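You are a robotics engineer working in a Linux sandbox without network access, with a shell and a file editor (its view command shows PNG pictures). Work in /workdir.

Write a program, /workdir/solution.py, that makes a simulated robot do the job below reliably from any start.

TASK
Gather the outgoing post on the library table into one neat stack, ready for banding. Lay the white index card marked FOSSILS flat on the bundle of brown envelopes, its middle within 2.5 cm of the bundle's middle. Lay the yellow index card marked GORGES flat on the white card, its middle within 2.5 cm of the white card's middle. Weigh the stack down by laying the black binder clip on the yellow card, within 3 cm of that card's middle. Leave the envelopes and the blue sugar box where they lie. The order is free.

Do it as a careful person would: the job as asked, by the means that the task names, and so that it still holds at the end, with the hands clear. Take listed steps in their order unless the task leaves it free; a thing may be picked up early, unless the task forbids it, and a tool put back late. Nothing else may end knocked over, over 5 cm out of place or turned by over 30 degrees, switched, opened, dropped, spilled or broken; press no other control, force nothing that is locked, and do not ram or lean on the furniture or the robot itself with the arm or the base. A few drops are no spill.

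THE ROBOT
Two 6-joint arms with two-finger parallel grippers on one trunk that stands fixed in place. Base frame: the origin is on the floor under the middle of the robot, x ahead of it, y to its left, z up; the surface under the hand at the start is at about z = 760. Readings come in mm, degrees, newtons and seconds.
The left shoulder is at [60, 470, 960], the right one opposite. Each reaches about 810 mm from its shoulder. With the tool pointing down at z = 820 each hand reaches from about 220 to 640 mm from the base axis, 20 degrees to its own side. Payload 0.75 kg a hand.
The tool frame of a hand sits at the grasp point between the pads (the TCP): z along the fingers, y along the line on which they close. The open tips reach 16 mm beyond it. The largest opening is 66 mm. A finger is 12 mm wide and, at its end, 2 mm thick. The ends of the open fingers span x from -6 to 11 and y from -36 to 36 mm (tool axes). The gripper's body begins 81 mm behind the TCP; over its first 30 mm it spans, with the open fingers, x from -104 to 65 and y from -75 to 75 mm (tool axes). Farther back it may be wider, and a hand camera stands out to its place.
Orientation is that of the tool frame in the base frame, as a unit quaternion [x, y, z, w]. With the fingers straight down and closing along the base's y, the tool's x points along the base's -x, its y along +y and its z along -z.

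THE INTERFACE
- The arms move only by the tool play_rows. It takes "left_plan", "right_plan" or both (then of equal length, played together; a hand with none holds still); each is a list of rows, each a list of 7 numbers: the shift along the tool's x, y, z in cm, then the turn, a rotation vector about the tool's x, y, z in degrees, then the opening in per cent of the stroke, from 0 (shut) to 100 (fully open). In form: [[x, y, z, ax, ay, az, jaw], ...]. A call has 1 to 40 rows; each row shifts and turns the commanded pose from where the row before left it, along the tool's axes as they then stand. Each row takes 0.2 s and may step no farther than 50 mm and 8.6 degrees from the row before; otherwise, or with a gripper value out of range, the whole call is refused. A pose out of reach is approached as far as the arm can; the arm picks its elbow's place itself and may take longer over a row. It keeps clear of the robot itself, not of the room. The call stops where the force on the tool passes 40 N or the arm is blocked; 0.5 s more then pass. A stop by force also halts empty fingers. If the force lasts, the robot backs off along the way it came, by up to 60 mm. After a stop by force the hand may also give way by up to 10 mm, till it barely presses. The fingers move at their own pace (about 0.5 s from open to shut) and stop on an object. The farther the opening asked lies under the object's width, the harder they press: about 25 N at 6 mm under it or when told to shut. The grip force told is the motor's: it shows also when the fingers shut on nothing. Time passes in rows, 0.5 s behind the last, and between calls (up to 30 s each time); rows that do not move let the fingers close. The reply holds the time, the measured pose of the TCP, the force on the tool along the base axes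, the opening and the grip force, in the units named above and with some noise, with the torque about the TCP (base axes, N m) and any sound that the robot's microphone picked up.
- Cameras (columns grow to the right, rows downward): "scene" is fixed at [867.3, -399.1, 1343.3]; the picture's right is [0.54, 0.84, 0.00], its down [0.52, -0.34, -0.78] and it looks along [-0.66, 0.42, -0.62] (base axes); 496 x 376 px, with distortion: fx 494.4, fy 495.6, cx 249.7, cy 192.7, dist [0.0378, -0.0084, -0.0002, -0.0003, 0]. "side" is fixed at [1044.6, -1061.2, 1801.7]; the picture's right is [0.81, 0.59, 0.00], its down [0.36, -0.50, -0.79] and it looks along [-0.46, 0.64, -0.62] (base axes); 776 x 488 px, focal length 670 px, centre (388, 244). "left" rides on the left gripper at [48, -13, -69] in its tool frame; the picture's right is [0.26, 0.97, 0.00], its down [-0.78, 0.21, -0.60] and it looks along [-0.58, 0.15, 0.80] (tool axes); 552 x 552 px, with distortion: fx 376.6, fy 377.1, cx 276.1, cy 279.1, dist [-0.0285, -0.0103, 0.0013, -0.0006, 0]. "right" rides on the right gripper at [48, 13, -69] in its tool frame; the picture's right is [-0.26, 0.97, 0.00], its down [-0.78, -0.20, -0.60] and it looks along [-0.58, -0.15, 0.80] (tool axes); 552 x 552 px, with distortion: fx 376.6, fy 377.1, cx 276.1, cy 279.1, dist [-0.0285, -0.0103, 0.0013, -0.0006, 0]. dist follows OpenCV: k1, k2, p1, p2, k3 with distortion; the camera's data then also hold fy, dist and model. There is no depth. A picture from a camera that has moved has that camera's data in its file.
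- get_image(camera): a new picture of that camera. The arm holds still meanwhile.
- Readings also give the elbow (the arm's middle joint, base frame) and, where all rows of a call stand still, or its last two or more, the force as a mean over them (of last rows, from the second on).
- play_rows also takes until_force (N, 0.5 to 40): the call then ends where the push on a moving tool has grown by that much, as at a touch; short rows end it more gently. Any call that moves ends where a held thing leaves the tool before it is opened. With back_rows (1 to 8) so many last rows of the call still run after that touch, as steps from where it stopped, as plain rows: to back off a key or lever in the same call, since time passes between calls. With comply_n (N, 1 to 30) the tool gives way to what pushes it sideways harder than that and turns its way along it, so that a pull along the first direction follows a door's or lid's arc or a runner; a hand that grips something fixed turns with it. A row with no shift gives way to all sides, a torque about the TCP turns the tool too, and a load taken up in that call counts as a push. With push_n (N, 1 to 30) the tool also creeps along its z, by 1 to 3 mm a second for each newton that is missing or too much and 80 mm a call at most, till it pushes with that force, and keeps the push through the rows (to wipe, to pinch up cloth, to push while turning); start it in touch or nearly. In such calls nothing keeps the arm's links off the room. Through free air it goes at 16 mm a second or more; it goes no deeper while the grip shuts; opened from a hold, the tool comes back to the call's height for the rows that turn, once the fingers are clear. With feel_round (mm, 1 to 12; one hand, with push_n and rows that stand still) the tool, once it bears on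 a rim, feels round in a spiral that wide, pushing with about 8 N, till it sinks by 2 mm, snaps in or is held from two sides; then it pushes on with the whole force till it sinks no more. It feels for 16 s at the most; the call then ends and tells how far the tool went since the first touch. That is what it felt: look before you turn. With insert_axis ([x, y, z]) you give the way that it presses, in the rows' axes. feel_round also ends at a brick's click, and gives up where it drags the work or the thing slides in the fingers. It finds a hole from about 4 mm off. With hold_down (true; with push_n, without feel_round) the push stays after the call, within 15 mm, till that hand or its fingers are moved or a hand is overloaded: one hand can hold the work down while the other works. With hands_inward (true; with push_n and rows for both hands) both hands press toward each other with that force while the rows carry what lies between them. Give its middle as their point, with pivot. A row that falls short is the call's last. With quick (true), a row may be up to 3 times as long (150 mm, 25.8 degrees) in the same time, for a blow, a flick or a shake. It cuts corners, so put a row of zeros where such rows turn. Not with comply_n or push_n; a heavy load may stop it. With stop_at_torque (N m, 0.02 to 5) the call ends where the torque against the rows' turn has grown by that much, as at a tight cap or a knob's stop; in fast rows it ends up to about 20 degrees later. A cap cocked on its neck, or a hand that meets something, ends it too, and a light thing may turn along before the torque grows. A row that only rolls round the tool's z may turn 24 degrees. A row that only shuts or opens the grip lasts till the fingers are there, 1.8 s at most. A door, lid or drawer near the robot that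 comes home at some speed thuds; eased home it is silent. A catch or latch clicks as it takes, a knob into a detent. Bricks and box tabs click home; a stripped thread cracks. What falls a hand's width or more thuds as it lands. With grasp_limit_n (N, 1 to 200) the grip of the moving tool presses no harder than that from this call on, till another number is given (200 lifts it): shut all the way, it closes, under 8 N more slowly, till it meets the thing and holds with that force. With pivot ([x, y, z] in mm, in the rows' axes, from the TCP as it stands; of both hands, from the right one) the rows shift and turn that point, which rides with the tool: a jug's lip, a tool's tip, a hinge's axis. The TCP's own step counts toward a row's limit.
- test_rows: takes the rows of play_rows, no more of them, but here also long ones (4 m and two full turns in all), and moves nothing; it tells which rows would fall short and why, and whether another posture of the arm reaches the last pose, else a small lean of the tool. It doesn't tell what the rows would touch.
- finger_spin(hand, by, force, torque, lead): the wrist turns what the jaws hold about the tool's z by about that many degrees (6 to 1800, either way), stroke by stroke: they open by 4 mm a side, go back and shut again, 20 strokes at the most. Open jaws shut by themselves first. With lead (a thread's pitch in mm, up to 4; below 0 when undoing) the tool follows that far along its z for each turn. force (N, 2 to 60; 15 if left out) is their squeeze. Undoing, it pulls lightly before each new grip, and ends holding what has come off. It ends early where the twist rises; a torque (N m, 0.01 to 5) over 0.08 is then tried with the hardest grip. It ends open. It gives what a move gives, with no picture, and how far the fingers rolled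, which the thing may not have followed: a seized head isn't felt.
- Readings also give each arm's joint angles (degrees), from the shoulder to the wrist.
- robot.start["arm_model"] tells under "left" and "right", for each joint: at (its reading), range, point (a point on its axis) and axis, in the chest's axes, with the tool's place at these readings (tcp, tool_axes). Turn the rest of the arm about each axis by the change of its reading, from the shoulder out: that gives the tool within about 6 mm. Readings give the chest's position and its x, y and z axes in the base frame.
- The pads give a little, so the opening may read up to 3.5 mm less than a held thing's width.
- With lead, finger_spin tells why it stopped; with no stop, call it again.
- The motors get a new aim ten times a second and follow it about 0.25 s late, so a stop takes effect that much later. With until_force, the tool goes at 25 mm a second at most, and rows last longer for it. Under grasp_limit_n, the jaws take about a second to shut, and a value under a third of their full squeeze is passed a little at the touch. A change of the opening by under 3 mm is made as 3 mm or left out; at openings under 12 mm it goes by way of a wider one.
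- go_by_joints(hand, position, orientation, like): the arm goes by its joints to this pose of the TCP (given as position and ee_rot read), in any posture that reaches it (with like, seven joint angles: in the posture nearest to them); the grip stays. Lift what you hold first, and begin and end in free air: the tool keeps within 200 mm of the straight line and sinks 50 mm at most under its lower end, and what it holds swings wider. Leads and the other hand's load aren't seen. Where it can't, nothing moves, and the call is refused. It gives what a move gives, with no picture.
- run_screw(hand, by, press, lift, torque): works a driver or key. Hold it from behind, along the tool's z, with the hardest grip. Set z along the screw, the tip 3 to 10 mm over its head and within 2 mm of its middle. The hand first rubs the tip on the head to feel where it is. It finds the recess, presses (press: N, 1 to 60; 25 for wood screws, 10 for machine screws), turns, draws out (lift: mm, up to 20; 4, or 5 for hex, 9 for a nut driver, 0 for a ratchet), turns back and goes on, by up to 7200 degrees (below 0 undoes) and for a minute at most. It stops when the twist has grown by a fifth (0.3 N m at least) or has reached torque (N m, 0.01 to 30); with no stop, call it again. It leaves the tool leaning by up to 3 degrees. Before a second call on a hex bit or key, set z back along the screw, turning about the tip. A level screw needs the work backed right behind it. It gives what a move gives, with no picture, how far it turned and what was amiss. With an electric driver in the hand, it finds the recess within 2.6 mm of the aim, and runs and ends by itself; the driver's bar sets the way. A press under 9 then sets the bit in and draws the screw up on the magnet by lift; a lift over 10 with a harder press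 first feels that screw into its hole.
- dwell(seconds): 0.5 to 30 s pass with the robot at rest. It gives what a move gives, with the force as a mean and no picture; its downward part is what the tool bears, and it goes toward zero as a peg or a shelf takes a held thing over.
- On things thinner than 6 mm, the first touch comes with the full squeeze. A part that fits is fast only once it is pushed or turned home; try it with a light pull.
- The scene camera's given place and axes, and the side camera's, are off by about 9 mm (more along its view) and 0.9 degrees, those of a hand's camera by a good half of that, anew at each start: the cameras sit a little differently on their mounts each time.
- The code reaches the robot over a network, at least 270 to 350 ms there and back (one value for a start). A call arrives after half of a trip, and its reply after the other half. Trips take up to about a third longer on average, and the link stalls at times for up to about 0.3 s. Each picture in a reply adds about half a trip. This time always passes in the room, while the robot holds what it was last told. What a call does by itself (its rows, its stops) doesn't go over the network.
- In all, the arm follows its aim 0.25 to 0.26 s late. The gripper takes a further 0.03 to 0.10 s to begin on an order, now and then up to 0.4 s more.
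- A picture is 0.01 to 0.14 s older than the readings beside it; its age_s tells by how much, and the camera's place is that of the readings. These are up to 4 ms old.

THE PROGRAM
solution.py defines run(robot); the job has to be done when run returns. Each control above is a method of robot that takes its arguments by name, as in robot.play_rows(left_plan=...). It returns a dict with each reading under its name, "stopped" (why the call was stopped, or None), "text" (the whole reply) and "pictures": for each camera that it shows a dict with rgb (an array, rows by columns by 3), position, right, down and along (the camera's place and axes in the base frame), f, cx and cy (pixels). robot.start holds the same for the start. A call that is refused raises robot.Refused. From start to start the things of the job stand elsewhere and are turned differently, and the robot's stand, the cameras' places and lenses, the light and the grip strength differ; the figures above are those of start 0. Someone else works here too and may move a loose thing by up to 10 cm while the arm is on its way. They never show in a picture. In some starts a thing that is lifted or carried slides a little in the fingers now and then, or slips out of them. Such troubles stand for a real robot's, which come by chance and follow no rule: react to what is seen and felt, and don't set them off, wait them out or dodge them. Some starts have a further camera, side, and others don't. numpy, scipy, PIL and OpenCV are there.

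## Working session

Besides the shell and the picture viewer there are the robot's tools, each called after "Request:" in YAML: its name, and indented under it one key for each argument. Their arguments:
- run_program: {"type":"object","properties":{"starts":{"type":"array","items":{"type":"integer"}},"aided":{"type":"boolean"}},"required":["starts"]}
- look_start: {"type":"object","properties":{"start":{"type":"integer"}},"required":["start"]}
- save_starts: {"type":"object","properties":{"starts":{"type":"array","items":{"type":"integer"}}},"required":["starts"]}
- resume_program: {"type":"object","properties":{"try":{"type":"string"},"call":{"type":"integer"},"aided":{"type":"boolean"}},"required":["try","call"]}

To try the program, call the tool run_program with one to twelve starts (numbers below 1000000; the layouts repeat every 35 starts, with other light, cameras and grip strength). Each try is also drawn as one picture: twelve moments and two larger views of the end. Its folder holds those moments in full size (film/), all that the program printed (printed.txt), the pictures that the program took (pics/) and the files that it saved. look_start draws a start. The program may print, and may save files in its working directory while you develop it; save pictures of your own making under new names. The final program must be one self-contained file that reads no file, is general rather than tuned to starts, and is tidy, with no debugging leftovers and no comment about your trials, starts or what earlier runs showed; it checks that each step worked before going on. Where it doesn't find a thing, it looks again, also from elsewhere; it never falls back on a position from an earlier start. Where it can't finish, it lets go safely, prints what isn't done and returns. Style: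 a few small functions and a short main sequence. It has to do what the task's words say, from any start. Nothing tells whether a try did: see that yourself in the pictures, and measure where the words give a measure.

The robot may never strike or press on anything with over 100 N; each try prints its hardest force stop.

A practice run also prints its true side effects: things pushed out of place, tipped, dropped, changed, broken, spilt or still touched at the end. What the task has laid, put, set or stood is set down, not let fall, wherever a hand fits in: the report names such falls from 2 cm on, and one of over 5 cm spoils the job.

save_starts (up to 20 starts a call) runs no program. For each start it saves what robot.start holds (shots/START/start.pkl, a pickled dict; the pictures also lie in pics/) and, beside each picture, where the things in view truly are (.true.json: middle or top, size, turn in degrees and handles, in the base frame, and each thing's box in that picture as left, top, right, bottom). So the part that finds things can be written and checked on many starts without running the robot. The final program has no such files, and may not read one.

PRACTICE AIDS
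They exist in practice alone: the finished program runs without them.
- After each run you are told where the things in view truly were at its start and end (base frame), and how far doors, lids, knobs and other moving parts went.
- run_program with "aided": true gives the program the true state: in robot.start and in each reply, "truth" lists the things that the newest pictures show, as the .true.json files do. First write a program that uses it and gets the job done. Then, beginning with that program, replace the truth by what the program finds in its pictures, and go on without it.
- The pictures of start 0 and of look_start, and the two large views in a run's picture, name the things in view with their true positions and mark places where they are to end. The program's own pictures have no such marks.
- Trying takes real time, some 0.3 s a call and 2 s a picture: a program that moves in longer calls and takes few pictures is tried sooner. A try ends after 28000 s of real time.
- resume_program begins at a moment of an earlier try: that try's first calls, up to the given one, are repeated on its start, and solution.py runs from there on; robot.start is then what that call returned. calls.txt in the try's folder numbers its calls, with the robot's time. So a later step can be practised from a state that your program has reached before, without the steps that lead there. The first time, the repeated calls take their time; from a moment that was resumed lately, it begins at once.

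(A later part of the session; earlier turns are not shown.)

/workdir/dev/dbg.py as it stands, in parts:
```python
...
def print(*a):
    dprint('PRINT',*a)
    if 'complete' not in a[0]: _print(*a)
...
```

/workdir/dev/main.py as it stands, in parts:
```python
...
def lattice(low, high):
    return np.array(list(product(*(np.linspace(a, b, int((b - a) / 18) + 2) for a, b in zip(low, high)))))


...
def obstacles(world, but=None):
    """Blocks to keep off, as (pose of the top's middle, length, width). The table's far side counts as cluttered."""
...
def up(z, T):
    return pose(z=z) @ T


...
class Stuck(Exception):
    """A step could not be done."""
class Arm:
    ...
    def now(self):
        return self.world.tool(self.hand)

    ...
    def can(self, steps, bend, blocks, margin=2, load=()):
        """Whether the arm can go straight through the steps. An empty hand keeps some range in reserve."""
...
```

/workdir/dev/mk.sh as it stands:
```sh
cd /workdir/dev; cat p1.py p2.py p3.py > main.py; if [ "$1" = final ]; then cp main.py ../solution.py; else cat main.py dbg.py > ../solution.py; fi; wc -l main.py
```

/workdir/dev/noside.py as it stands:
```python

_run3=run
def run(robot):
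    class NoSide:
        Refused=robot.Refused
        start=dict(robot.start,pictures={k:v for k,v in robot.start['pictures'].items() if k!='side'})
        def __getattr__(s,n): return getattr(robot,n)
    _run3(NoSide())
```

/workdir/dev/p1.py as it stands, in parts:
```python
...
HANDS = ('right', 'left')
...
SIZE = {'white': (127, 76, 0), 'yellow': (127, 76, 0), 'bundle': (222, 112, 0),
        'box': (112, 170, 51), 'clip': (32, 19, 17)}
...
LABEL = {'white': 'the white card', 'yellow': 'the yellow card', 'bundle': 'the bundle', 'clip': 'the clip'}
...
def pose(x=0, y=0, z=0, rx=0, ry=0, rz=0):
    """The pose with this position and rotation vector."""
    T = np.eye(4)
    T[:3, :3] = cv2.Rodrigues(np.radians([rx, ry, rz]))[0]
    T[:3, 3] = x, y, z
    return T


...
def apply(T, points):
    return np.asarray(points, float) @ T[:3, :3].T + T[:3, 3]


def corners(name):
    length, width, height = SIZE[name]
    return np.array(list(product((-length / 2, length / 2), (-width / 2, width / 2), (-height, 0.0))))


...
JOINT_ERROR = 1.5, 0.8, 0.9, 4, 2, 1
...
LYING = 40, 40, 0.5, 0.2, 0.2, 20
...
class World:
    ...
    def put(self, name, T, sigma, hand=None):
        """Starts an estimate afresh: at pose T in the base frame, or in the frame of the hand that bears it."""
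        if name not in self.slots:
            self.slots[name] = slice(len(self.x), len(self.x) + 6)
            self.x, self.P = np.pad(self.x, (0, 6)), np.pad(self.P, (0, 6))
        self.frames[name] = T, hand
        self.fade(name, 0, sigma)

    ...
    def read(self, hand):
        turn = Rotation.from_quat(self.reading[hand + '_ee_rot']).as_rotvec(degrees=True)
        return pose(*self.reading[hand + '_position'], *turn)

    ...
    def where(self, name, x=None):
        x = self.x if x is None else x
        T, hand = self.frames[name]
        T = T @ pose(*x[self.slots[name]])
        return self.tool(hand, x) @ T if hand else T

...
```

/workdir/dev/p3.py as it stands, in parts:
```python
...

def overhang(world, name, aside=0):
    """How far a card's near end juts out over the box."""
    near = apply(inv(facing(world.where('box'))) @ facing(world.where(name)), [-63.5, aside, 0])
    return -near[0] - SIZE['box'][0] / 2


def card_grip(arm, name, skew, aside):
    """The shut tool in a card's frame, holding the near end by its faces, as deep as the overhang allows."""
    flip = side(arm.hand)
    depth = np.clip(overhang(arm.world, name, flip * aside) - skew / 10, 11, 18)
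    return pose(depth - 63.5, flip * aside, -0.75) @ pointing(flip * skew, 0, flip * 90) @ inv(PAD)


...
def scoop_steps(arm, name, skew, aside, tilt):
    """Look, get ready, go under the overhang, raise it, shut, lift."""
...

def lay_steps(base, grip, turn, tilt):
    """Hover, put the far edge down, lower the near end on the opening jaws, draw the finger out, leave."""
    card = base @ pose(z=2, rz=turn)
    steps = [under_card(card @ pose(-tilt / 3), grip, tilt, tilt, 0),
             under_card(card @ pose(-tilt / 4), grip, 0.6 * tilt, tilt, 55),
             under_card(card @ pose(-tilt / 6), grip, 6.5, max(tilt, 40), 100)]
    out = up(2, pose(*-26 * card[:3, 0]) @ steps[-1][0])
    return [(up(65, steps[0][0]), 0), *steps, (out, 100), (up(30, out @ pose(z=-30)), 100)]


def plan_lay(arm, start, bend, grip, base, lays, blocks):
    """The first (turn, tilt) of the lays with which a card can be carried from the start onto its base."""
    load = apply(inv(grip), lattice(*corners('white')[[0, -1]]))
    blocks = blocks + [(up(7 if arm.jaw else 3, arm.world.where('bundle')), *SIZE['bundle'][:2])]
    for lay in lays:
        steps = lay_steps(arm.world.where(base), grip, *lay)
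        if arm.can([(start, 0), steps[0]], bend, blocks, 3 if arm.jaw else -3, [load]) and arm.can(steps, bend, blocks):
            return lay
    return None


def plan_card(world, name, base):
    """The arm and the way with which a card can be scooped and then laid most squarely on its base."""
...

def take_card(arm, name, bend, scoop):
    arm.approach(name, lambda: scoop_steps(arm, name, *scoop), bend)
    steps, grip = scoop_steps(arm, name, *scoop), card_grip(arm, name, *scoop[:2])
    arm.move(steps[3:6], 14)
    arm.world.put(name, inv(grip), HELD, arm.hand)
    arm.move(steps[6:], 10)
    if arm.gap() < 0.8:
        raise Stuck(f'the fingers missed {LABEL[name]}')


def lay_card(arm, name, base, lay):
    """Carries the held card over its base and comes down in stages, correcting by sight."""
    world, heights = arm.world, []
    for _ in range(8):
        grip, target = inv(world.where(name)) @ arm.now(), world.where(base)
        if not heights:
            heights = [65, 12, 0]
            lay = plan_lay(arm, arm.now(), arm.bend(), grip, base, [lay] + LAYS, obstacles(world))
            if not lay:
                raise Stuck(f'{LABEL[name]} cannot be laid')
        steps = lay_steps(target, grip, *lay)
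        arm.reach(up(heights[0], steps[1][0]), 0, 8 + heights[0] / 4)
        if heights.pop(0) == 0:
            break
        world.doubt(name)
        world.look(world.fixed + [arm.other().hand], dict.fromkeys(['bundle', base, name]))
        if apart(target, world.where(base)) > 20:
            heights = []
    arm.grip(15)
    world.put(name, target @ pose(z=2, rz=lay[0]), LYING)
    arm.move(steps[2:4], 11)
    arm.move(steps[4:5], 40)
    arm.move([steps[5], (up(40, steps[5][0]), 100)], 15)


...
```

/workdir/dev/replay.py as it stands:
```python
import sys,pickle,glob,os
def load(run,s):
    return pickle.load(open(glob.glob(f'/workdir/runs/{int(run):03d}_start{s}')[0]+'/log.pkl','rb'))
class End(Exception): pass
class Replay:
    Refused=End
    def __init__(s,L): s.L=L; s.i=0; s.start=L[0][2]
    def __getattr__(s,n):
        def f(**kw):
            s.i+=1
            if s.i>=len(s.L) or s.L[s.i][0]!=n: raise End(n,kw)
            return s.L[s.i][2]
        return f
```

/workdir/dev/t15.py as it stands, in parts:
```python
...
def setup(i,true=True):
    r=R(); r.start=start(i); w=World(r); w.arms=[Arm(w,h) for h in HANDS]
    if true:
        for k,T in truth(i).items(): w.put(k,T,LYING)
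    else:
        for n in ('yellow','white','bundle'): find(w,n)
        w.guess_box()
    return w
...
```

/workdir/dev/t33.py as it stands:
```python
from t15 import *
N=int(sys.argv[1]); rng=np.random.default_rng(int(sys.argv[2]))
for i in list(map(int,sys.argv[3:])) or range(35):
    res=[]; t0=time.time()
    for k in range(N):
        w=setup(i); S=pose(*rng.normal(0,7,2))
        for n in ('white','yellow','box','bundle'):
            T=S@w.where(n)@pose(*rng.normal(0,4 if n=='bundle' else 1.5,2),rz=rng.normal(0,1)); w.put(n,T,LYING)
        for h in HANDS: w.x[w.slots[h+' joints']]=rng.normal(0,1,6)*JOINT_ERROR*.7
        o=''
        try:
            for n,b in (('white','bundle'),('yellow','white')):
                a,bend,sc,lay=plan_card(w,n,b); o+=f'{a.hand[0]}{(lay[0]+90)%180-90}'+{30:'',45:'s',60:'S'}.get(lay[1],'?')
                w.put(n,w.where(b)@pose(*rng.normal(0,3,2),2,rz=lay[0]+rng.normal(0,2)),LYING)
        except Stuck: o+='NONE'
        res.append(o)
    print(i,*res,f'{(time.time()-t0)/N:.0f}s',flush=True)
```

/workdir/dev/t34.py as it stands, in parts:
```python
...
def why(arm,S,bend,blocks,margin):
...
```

```bash
cd /workdir/dev && export OMP_NUM_THREADS=1 OPENBLAS_NUM_THREADS=1; cat > t36.py <<'E'
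from t34 import *
import collections
rng=np.random.default_rng(3)
def perturb(i):
    w=setup(i); S=pose(*rng.normal(0,7,2))
    for n in ('white','yellow','box','bundle'): w.put(n,S@w.where(n)@pose(*rng.normal(0,4 if n=='bundle' else 1.5,2),rz=rng.normal(0,1)),LYING)
    for h in HANDS: w.x[w.slots[h+' joints']]=rng.normal(0,1,6)*JOINT_ERROR*.7
    return w
for i,need in ((25,2),(7,2)):
    got=0
    for k in range(25):
        w=perturb(i)
        try: plan_card(w,'white','bundle'); continue
        except Stuck: pass
        blocks=obstacles(w,'white'); C=collections.Counter()
        for arm,s,b in product(w.arms,range(20,66,5),(-1,1)):
            t=[t for t in (24,34,44) if arm.can(scoop_steps(arm,'white',s,0,t),b,blocks,-4)]
            if not t: continue
            g=card_grip(arm,'white',s,0); st=scoop_steps(arm,'white',s,0,t[0])[-1][0]; load=apply(inv(g),lattice(*corners('white')[[0,-1]]))
            for a,tl in product(range(-180,180,10),(30,45)):
                S=lay_steps(w.where('bundle'),g,a,tl)
                if arm.can(S,b,blocks):
                    r=why(arm,[(st,0),S[0]],b,blocks,3)
                    if r=='OK': r='OK' if arm.can([(st,0),S[0]],b,blocks,3,[load]) else 'load'
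                    if r=='OK': r='bundle+7' if not plan_lay(arm,st,b,g,'bundle',[(a,tl)],blocks) else 'fine'
                    import re; C[arm.hand[0]+' '+re.sub(r'@\d+','',r)]+=1
        print(i,k,dict(C)); got+=1
        if got==need: break
E
python3 t36.py
```

```text
25 4 {'r bundle+7': 2, 'r q4+jp': 4}
25 6 {'r bundle+7': 10, 'r q4+jp': 14}
7 2 {'r bundle+7': 20, 'r q4+jp': 19, 'r q4+sg+jp': 1, 'r sg+jp': 1, 'r jp': 1, 'l q6+jp': 11, 'l q6+sg+jp': 2, 'l sg+jp': 2, 'l q4+jp': 17, 'l q4+sg+jp': 6, 'l bundle+7': 35}
7 3 {'r bundle+7': 15, 'r q4+jp': 22, 'r jp': 1, 'l q6+jp': 10, 'l q6+sg+jp': 2, 'l sg+jp': 2, 'l q4+jp': 17, 'l q4+sg+jp': 7, 'l bundle+7': 35, 'l q4': 1}
```

```bash
cd /workdir/dev && export OMP_NUM_THREADS=1 OPENBLAS_NUM_THREADS=1; cp p3.py p3_v5.py; python3 - <<'E'
def sub(f,a,b):
    s=open(f).read(); assert s.count(a)==1,(f,a,s.count(a)); open(f,'w').write(s.replace(a,b))
def between(f,x,y,new):
    a=open(f).read(); i=a.index(x); j=a.index(y) if y else len(a); open(f,'w').write(a[:i]+new+a[j:])
between('p3.py','LAYS = ','def overhang','''# Ways to lay a card, as (turn on its base, tilt as it comes down, tilt as it is let go), with the effort of each.
LAYS = {(turn, tilt, rise): abs((turn + 90) % 180 - 90) + tilt / 5 + 4 * rise
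        for turn, tilt, rise in product(range(-180, 180, 10), (30, 45), (6.5, 10))}


''')
sub('p3.py','def lay_steps(base, grip, turn, tilt):','def lay_steps(base, grip, turn, tilt, rise):')
sub('p3.py','grip, 6.5, max(tilt, 40), 100)]','grip, rise, max(tilt, 40), 100)]')
between('p3.py','def plan_lay','def take_card','''def can_lay(arm, start, bend, grip, steps, blocks, margin):
    """Whether the arm can carry a card from the start to the steps that lay it, and go through them."""
    load = apply(inv(grip), lattice(*corners('white')[[0, -1]]))
    blocks = blocks + [(up(7, arm.world.where('bundle')), *SIZE['bundle'][:2])]
    return arm.can(steps, bend, blocks, margin) and arm.can([(start, 0), steps[0]], bend, blocks, margin, [load])


def plan_card(world, name, base):
    """The arm and the way with which a card can be scooped and then laid most squarely on its base."""
    blocks, scoops = obstacles(world, name), []
    for arm, skew, aside, bend in product(world.arms, range(20, 66, 5), (0, 14), (-1, 1)):
        for tilt in (24, 34, 44):
            steps = scoop_steps(arm, name, skew, aside, tilt)
            if arm.can(steps, bend, blocks, -4):
                effort = 15 * (arm.hand == 'left') + (skew - 33) ** 2 / 20 + aside / 5 + tilt / 3
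                scoops.append((effort, arm, bend, (skew, aside, tilt), steps[-1][0], card_grip(arm, name, skew, aside)))
                break
    ways = sorted(product(scoops, LAYS), key=lambda way: way[0][0] + LAYS[way[1]])
    for margin, ((_, arm, bend, scoop, start, grip), lay) in product((2, -3), ways):
        if can_lay(arm, start, bend, grip, lay_steps(world.where(base), grip, *lay), blocks, margin):
            return arm, bend, scoop, lay
    raise Stuck(f'no arm can take {LABEL[name]} and lay it')


def plan_lay(arm, grip, target, planned):
    """The way to lay the card that the arm now holds: the planned one if it still fits."""
    blocks = obstacles(arm.world)
    for margin, lay in product((-3, -10), [planned, *sorted(LAYS, key=LAYS.get)]):
        if can_lay(arm, arm.now(), arm.bend(), grip, lay_steps(target, grip, *lay), blocks, margin):
            return lay
    raise Stuck('the card cannot be laid')


''')
sub('p3.py','''            heights = [65, 12, 0]
            lay = plan_lay(arm, arm.now(), arm.bend(), grip, base, [lay] + LAYS, obstacles(world))
            if not lay:
                raise Stuck(f'{LABEL[name]} cannot be laid')
''','''            heights, lay = [65, 12, 0], plan_lay(arm, grip, target, lay)
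''')
sub('t33.py',""".get(lay[1],'?')""",""".get(lay[1],'?')+'^'*(lay[2]>7)+(f'k{sc[0]}' if sc[0]>45 else '')""")
E
timeout 575 python3 t33.py 8 1 25 7 23 22 3 17 8 2
```

```text
25 r0r0 r0r0 r0r0 r-10^r0 r-20^k55r0 r0r0 r0r0 r-10^r0 1s
7 l0^r-10 l0^r-10 l0^r-10 l0^r0s l0^r-10 l0^r0 l0^r0s l0^k50r-10 2s
23 r-50r0 r50r0 r50r0 r-50r0 r50r0 r50r0 r-50r0 r50r0 5s
22 r-20r0 r-20r0 l-50r0 r20s^r0s r-20r0 r-20r0 r-30r0 r20s^r0s 1s
3 r20r0 r10s^r0s r20r0 r20r0 r10r0 r10sr0 r10s^r0s r20r0 1s
17 r0s^r0s r10s^r0 r0s^r0s r10r0 r0s^r0s r10sr0 r10sr0 r10sr0 1s
8 l0l-10 l-10^l0 l-20l0 l0^l0 l-10l0 l-10^l0 l0^l0 l-20l0 3s
2 r30r0 r20r0 l-10l0 l0sl0 r20r0 r30r0 l0sr20 l0sl0 2s
```

```bash
cd /workdir/dev && export OMP_NUM_THREADS=1 OPENBLAS_NUM_THREADS=1; grep -n "go_by" ../runs/021_start78/calls.txt | cut -c1-220 | tail -5; python3 - <<'E'
from replay import load
import numpy as np
L=load(21,78)
for i in range(44,53):
    n,kw,r=L[i]
    if n!='get_image': print(i,n,kw.get('hand') or list(kw)[0],'L',r['left_position'],np.delete(r['left_joint angles'],2),'R',r['right_position'],kw.get('like') and np.round(kw['like']))
E
grep -l "found no way" ../runs/01[1-9]*/printed.txt ../runs/02*/printed.txt; nohup python3 t33.py 8 2 > /tmp/t33.txt 2>&1 &
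```

```text
1:1 8.9 s go_by_joints
2:2 12.5 s go_by_joints
26:26 46.8 s go_by_joints
50:50 85.2 s go_by_joints
51:51 87.7 s go_by_joints
44 play_rows left_plan L [338.0, -85.3, 820.1] [ 59.2  42.5  93.  -47.6 -17.8 155.7] R [301.8, -397.4, 1078.1] None
45 play_rows left_plan L [317.4, -71.2, 820.6] [ 60.6  39.5  99.2 -38.7 -19.1 147.1] R [301.8, -397.4, 1078.1] None
46 play_rows left_plan L [312.5, -46.4, 913.6] [ 59.6  24.2 105.2 -62.5 -14.1 171.8] R [301.8, -397.4, 1078.1] None
50 go_by_joints left L [299.8, 400.7, 1084.2] [-16.5 -22.5 118.4  42.3  93.8 -99.6] R [301.8, -397.4, 1078.0] [ -17.  -23.    0.  118.   43.   94. -100.]
51 go_by_joints right L [299.6, 400.5, 1084.6] [-16.5 -22.6 118.4  42.4  93.8 -99.7] R [336.9, 1.6, 852.5] [59. 45.  0. 60.  1. 74. 28.]
../runs/021_start78/printed.txt
```

```bash
cd /workdir/dev && sed -i 's/^_fn(.plan_card.*/&\n_fn("plan_lay",lambda r,*a:dprint("  PLAN lay",r))/' dbg.py && sh mk.sh && cat noside.py >> ../solution.py && python3 -m py_compile ../solution.py && echo ok
```

```text
888 main.py
ok
```

Request:
run_program:
  starts: [112,130,128,122,108,113]
  aided: true

```text
start 112: the program ran to its end; ended at 113 s after 66 calls; force stops 0; side effects: none; picture: runs/022_start112/film.png
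truly, at the start (base frame, mm): index card middle [420.0, 207.0, 815.0], turned 0.0 degrees; bundle of envelopes middle [345.0, -145.0, 767.0], turned -65.0 degrees; index card middle [420.0, 117.0, 815.0], turned 0.0 degrees; binder clip middle [253.0, 84.0, 768.0], turned 14.0 degrees; eraser middle [530.0, 392.0, 766.0], turned -90.0 degrees; sugar box middle [433.0, 172.0, 787.0], turned -90.0 degrees; mug middle [590.0, -260.0, 807.0], turned -70.0 degrees; ink pad middle [750.0, 280.0, 768.0], turned -90.0 degrees; teaspoon middle [490.0, -370.0, 767.0], turned -85.0 degrees; book middle [570.0, 660.0, 775.0], turned 38.0 degrees
truly, at the end (base frame, mm): index card middle [344.0, -147.0, 775.0], turned -65.0 degrees; bundle of envelopes middle [345.0, -145.0, 767.0], turned -65.0 degrees; index card middle [344.0, -150.0, 778.0], turned -78.0 degrees; binder clip middle [341.0, -137.0, 787.0], turned 14.0 degrees; mug middle [590.0, -260.0, 807.0], turned -70.0 degrees; teaspoon middle [490.0, -370.0, 767.0], turned -85.0 degrees; sugar box middle [433.0, 172.0, 787.0], turned -90.0 degrees; eraser middle [530.0, 392.0, 766.0], turned -90.0 degrees; mug middle [640.0, -400.0, 807.0], turned -120.0 degrees; kettle switch middle [717.0, -281.0, 798.0], turned to 0.0 degrees (shut 0.0, open 14.0); kitchen scale tare button middle [694.0, 35.0, 779.0], slid to -0.0 (shut 0.0, open 2.0); milk jug middle [750.0, -110.0, 810.0], turned 90.0 degrees
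truly, parts that move: kitchen scale tare button slides from 0 (shut) to 2 (open) mm: -0 at the start, -0 to -0 on the way, -0 at the end; kettle switch turns from 0 (shut) to 14 (open) degrees: 0 at the start, 0 to 0 on the way, 0 at the end

start 130: the program ran to its end; ended at 109 s after 69 calls; force stops 0; side effects: none; picture: runs/022_start130/film.png
truly, at the start (base frame, mm): index card middle [364.0, 95.0, 815.0], turned 0.0 degrees; bundle of envelopes middle [341.0, -177.0, 767.0], turned -121.0 degrees; index card middle [364.0, 5.0, 815.0], turned 0.0 degrees; binder clip middle [253.0, 42.0, 768.0], turned 36.0 degrees; sugar box middle [377.0, 60.0, 787.0], turned -90.0 degrees; eraser middle [474.0, 280.0, 766.0], turned -90.0 degrees; mug middle [590.0, -410.0, 807.0], turned -70.0 degrees
truly, at the end (base frame, mm): index card middle [342.0, -178.0, 775.0], turned 59.0 degrees; bundle of envelopes middle [341.0, -177.0, 767.0], turned -121.0 degrees; index card middle [344.0, -179.0, 778.0], turned 58.0 degrees; binder clip middle [334.0, -164.0, 787.0], turned 36.0 degrees; sugar box middle [379.0, 60.0, 787.0], turned -90.0 degrees; mug middle [590.0, -410.0, 807.0], turned -70.0 degrees; kitchen scale tare button middle [694.0, -115.0, 779.0], slid to -0.0 (shut 0.0, open 2.0); eraser middle [474.0, 280.0, 766.0], turned -90.0 degrees; teaspoon middle [490.0, -520.0, 767.0], turned -85.0 degrees; book middle [570.0, 510.0, 775.0], turned 38.0 degrees; milk jug middle [750.0, -260.0, 810.0], turned 90.0 degrees
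truly, parts that move: kitchen scale tare button slides from 0 (shut) to 2 (open) mm: -0 at the start, -0 to -0 on the way, -0 at the end

start 128: the program ran to its end; ended at 114 s after 66 calls; force stops 0; side effects: none; picture: runs/022_start128/film.png
truly, at the start (base frame, mm): index card middle [420.0, 124.0, 815.0], turned 0.0 degrees; bundle of envelopes middle [317.0, -173.0, 767.0], turned 166.0 degrees; index card middle [420.0, 34.0, 815.0], turned 0.0 degrees; binder clip middle [252.0, 87.0, 768.0], turned -138.0 degrees; eraser middle [530.0, 309.0, 766.0], turned -90.0 degrees; sugar box middle [433.0, 89.0, 787.0], turned -90.0 degrees; mug middle [590.0, -260.0, 807.0], turned -70.0 degrees; ink pad middle [750.0, 280.0, 768.0], turned -90.0 degrees; kitchen scale tare button middle [694.0, 35.0, 779.0], slid to -0.0 (shut 0.0, open 2.0); teaspoon middle [490.0, -370.0, 767.0], turned -85.0 degrees; kitchen scale middle [780.0, 90.0, 769.0], turned -90.0 degrees
truly, at the end (base frame, mm): index card middle [316.0, -171.0, 775.0], turned 116.0 degrees; bundle of envelopes middle [317.0, -173.0, 767.0], turned 166.0 degrees; index card middle [318.0, -169.0, 778.0], turned 115.0 degrees; binder clip middle [330.0, -177.0, 787.0], turned -139.0 degrees; mug middle [590.0, -260.0, 807.0], turned -70.0 degrees; teaspoon middle [490.0, -370.0, 767.0], turned -85.0 degrees; sugar box middle [433.0, 89.0, 787.0], turned -90.0 degrees; mug middle [640.0, -400.0, 807.0], turned -120.0 degrees; kettle switch middle [717.0, -281.0, 798.0], turned to 0.0 degrees (shut 0.0, open 14.0); eraser middle [530.0, 309.0, 766.0], turned -90.0 degrees; milk jug middle [750.0, -110.0, 810.0], turned 90.0 degrees; kitchen scale tare button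 middle [694.0, 35.0, 779.0], slid to -0.0 (shut 0.0, open 2.0); book middle [560.0, -580.0, 775.0], turned -179.0 degrees
truly, parts that move: kitchen scale tare button slides from 0 (shut) to 2 (open) mm: -0 at the start, -0 to -0 on the way, -0 at the end; kettle switch turns from 0 (shut) to 14 (open) degrees: 0 at the start, 0 to 0 on the way, 0 at the end

start 122: the program ran to its end; ended at 142 s after 92 calls; force stops 0; side effects: none; picture: runs/022_start122/film.png
truly, at the start (base frame, mm): index card middle [419.0, 195.0, 815.0], turned 0.0 degrees; bundle of envelopes middle [407.0, -123.0, 767.0], turned -99.0 degrees; index card middle [419.0, 105.0, 815.0], turned 0.0 degrees; binder clip middle [318.0, 166.0, 768.0], turned 89.0 degrees; sugar box middle [432.0, 160.0, 787.0], turned -90.0 degrees; eraser middle [530.0, 380.0, 766.0], turned -90.0 degrees
truly, at the end (base frame, mm): index card middle [409.0, -125.0, 775.0], turned -89.0 degrees; bundle of envelopes middle [407.0, -123.0, 767.0], turned -99.0 degrees; index card middle [414.0, -126.0, 778.0], turned -90.0 degrees; binder clip middle [404.0, -126.0, 787.0], turned 95.0 degrees; mug middle [640.0, -310.0, 807.0], turned -70.0 degrees; sugar box middle [432.0, 160.0, 787.0], turned -90.0 degrees; teaspoon middle [540.0, -420.0, 767.0], turned -85.0 degrees; kitchen scale tare button middle [744.0, -15.0, 779.0], slid to -0.0 (shut 0.0, open 2.0); eraser middle [530.0, 380.0, 766.0], turned -90.0 degrees; milk jug middle [800.0, -160.0, 810.0], turned 90.0 degrees; kettle switch middle [767.0, -331.0, 798.0], turned to 0.0 degrees (shut 0.0, open 14.0); mug middle [690.0, -450.0, 807.0], turned -120.0 degrees
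truly, parts that move: kitchen scale tare button slides from 0 (shut) to 2 (open) mm: -0 at the start, -0 to -0 on the way, -0 at the end; kettle switch turns from 0 (shut) to 14 (open) degrees: 0 at the start, 0 to 0 on the way, 0 at the end
Trouble: the clip is not where it was

start 108: the program ran to its end; ended at 105 s after 66 calls; force stops 0; side effects: none; picture: runs/022_start108/film.png
truly, at the start (base frame, mm): index card middle [420.0, 186.0, 815.0], turned 0.0 degrees; bundle of envelopes middle [452.0, -146.0, 767.0], turned 77.0 degrees; index card middle [420.0, 96.0, 815.0], turned 0.0 degrees; binder clip middle [388.0, 30.0, 768.0], turned -80.0 degrees; sugar box middle [433.0, 151.0, 787.0], turned -90.0 degrees; eraser middle [530.0, 371.0, 766.0], turned -90.0 degrees; book middle [570.0, 560.0, 775.0], turned 38.0 degrees; ink pad middle [750.0, 180.0, 768.0], turned -90.0 degrees; mug middle [590.0, -360.0, 807.0], turned -70.0 degrees; kitchen scale tare button middle [694.0, -65.0, 779.0], slid to -0.0 (shut 0.0, open 2.0)
truly, at the end (base frame, mm): index card middle [455.0, -155.0, 775.0], turned -93.0 degrees; bundle of envelopes middle [452.0, -146.0, 767.0], turned 77.0 degrees; index card middle [458.0, -157.0, 778.0], turned -93.0 degrees; binder clip middle [472.0, -155.0, 787.0], turned -79.0 degrees; mug middle [590.0, -360.0, 807.0], turned -70.0 degrees; kitchen scale tare button middle [694.0, -65.0, 779.0], slid to -0.0 (shut 0.0, open 2.0); milk jug middle [750.0, -210.0, 810.0], turned 90.0 degrees; sugar box middle [433.0, 151.0, 787.0], turned -90.0 degrees; teaspoon middle [490.0, -470.0, 767.0], turned -85.0 degrees; kettle switch middle [717.0, -381.0, 798.0], turned to 0.0 degrees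 (shut 0.0, open 14.0); kitchen scale middle [780.0, -10.0, 769.0], turned -90.0 degrees; eraser middle [530.0, 371.0, 766.0], turned -90.0 degrees; mug middle [640.0, -500.0, 807.0], turned -120.0 degrees; kettle middle [817.0, -383.0, 874.0], turned -105.0 degrees; kettle lid middle [824.0, -356.0, 975.0], turned to -0.0 degrees (shut 0.0, open 82.0); kettle base middle [825.0, -353.0, 771.0], turned -105.0 degrees
truly, parts that move: kitchen scale tare button slides from 0 (shut) to 2 (open) mm: -0 at the start, -0 to -0 on the way, -0 at the end; kettle switch turns from 0 (shut) to 14 (open) degrees: 0 at the start, 0 to 0 on the way, 0 at the end; kettle lid turns from 0 (shut) to 82 (open) degrees: -0 at the start, -0 to -0 on the way, -0 at the end

start 113: the program ran to its end; ended at 107 s after 67 calls; force stops 0; side effects: none; picture: runs/022_start113/film.png
truly, at the start (base frame, mm): index card middle [470.0, 140.0, 815.0], turned 0.0 degrees; bundle of envelopes middle [349.0, -125.0, 767.0], turned -16.0 degrees; index card middle [470.0, 50.0, 815.0], turned 0.0 degrees; binder clip middle [351.0, 14.0, 768.0], turned -57.0 degrees; sugar box middle [483.0, 105.0, 787.0], turned -90.0 degrees; eraser middle [580.0, 325.0, 766.0], turned -90.0 degrees; mug middle [640.0, -210.0, 807.0], turned -70.0 degrees; middle table drawer middle [411.0, 50.0, 653.0], slid to 0.0 (shut 0.0, open 281.0); teaspoon middle [540.0, -320.0, 767.0], turned -85.0 degrees; kitchen scale tare button middle [744.0, 85.0, 779.0], slid to -0.0 (shut 0.0, open 2.0); ink pad middle [800.0, 330.0, 768.0], turned -90.0 degrees
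truly, at the end (base frame, mm): index card middle [344.0, -122.0, 775.0], turned -35.0 degrees; bundle of envelopes middle [346.0, -122.0, 767.0], turned -16.0 degrees; index card middle [345.0, -122.0, 778.0], turned -36.0 degrees; binder clip middle [359.0, -115.0, 787.0], turned -57.0 degrees; sugar box middle [483.0, 105.0, 787.0], turned -90.0 degrees; middle table drawer middle [411.0, 50.0, 653.0], slid to 0.0 (shut 0.0, open 281.0); mug middle [640.0, -210.0, 807.0], turned -70.0 degrees; teaspoon middle [540.0, -320.0, 767.0], turned -85.0 degrees; mug middle [690.0, -350.0, 807.0], turned -120.0 degrees; right table drawer middle [411.0, -483.0, 653.0], slid to 0.0 (shut 0.0, open 281.0); eraser middle [580.0, 325.0, 766.0], turned -90.0 degrees; kettle switch middle [767.0, -231.0, 798.0], turned to 0.0 degrees (shut 0.0, open 14.0)
truly, parts that move: middle table drawer slides from 0 (shut) to 281 (open) mm: 0 at the start, 0 to 0 on the way, 0 at the end; kitchen scale tare button slides from 0 (shut) to 2 (open) mm: -0 at the start, -0 to -0 on the way, -0 at the end; right table drawer slides from 0 (shut) to 281 (open) mm: 0 at the start, 0 to 0 on the way, 0 at the end; kettle switch turns from 0 (shut) to 14 (open) degrees: 0 at the start, 0 to 0 on the way, 0 at the end
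```

```bash
cd /workdir/dev; ls; cat mk.sh; echo ----; grep -c . /tmp/t33.txt; grep NONE /tmp/t33.txt; tail -5 /tmp/t33.txt; ps aux | grep t33 | head
```

```text
base.py
col.py
dbg.py
e1.py
e2.py
e3.py
e4.py
e5.py
e6.py
err.pkl
fault.py
fing.pkl
lib1.py
main.py
mk.sh
noside.py
p1.py
p1_v1.py
p1_v3.py
p2.py
p2_v1.py
p2_v2.py
p2_v3.py
p3.py
p3_v1.py
p3_v2.py
p3_v3.py
p3_v5.py
rep.sh
replay.py
sh.py
t1.py
t10.py
t11.py
t12.py
t13.py
t14.py
t15.py
t16.py
t17.py
t18.py
t19.py
t2.py
t20.py
t21.py
t22.py
t23.py
t24.py
t25.py
t26.py
t27.py
t28.py
t29.py
t3.py
t30.py
t31.py
t32.py
t33.py
t34.py
t35.py
t36.py
t4.py
t5.py
t6.py
t7.py
t8.py
t9.py
tools.py
vis0.py
cd /workdir/dev; cat p1.py p2.py p3.py > main.py; if [ "$1" = final ]; then cp main.py ../solution.py; else cat main.py dbg.py > ../solution.py; fi; wc -l main.py
----
30
25 r0r0 r0r0 r0^r0 r0r-10 r0^r0 r0^r-10 r0r0 r0r0 1s
26 r0r0 r0r0 r0r0 r0r0 r0r0 r0r0 r0r0 r0r0 1s
27 r0r0 r0r0 r0r0 r0r0 r0r0 r0r0 r0r0 r0r0 1s
28 r-20r0 r-30r0 r-20r0 r-20r0 r-20r0 r-20r-10 r-30r0 r-20r0 3s
29 r0r0 r0r0 r0r0 r0r0 r0r0 r0r0 r0r0 r0r0 1s
agent     7094  0.0  0.0   4320  2628 ?        S    08:35   0:00 grep t33
```

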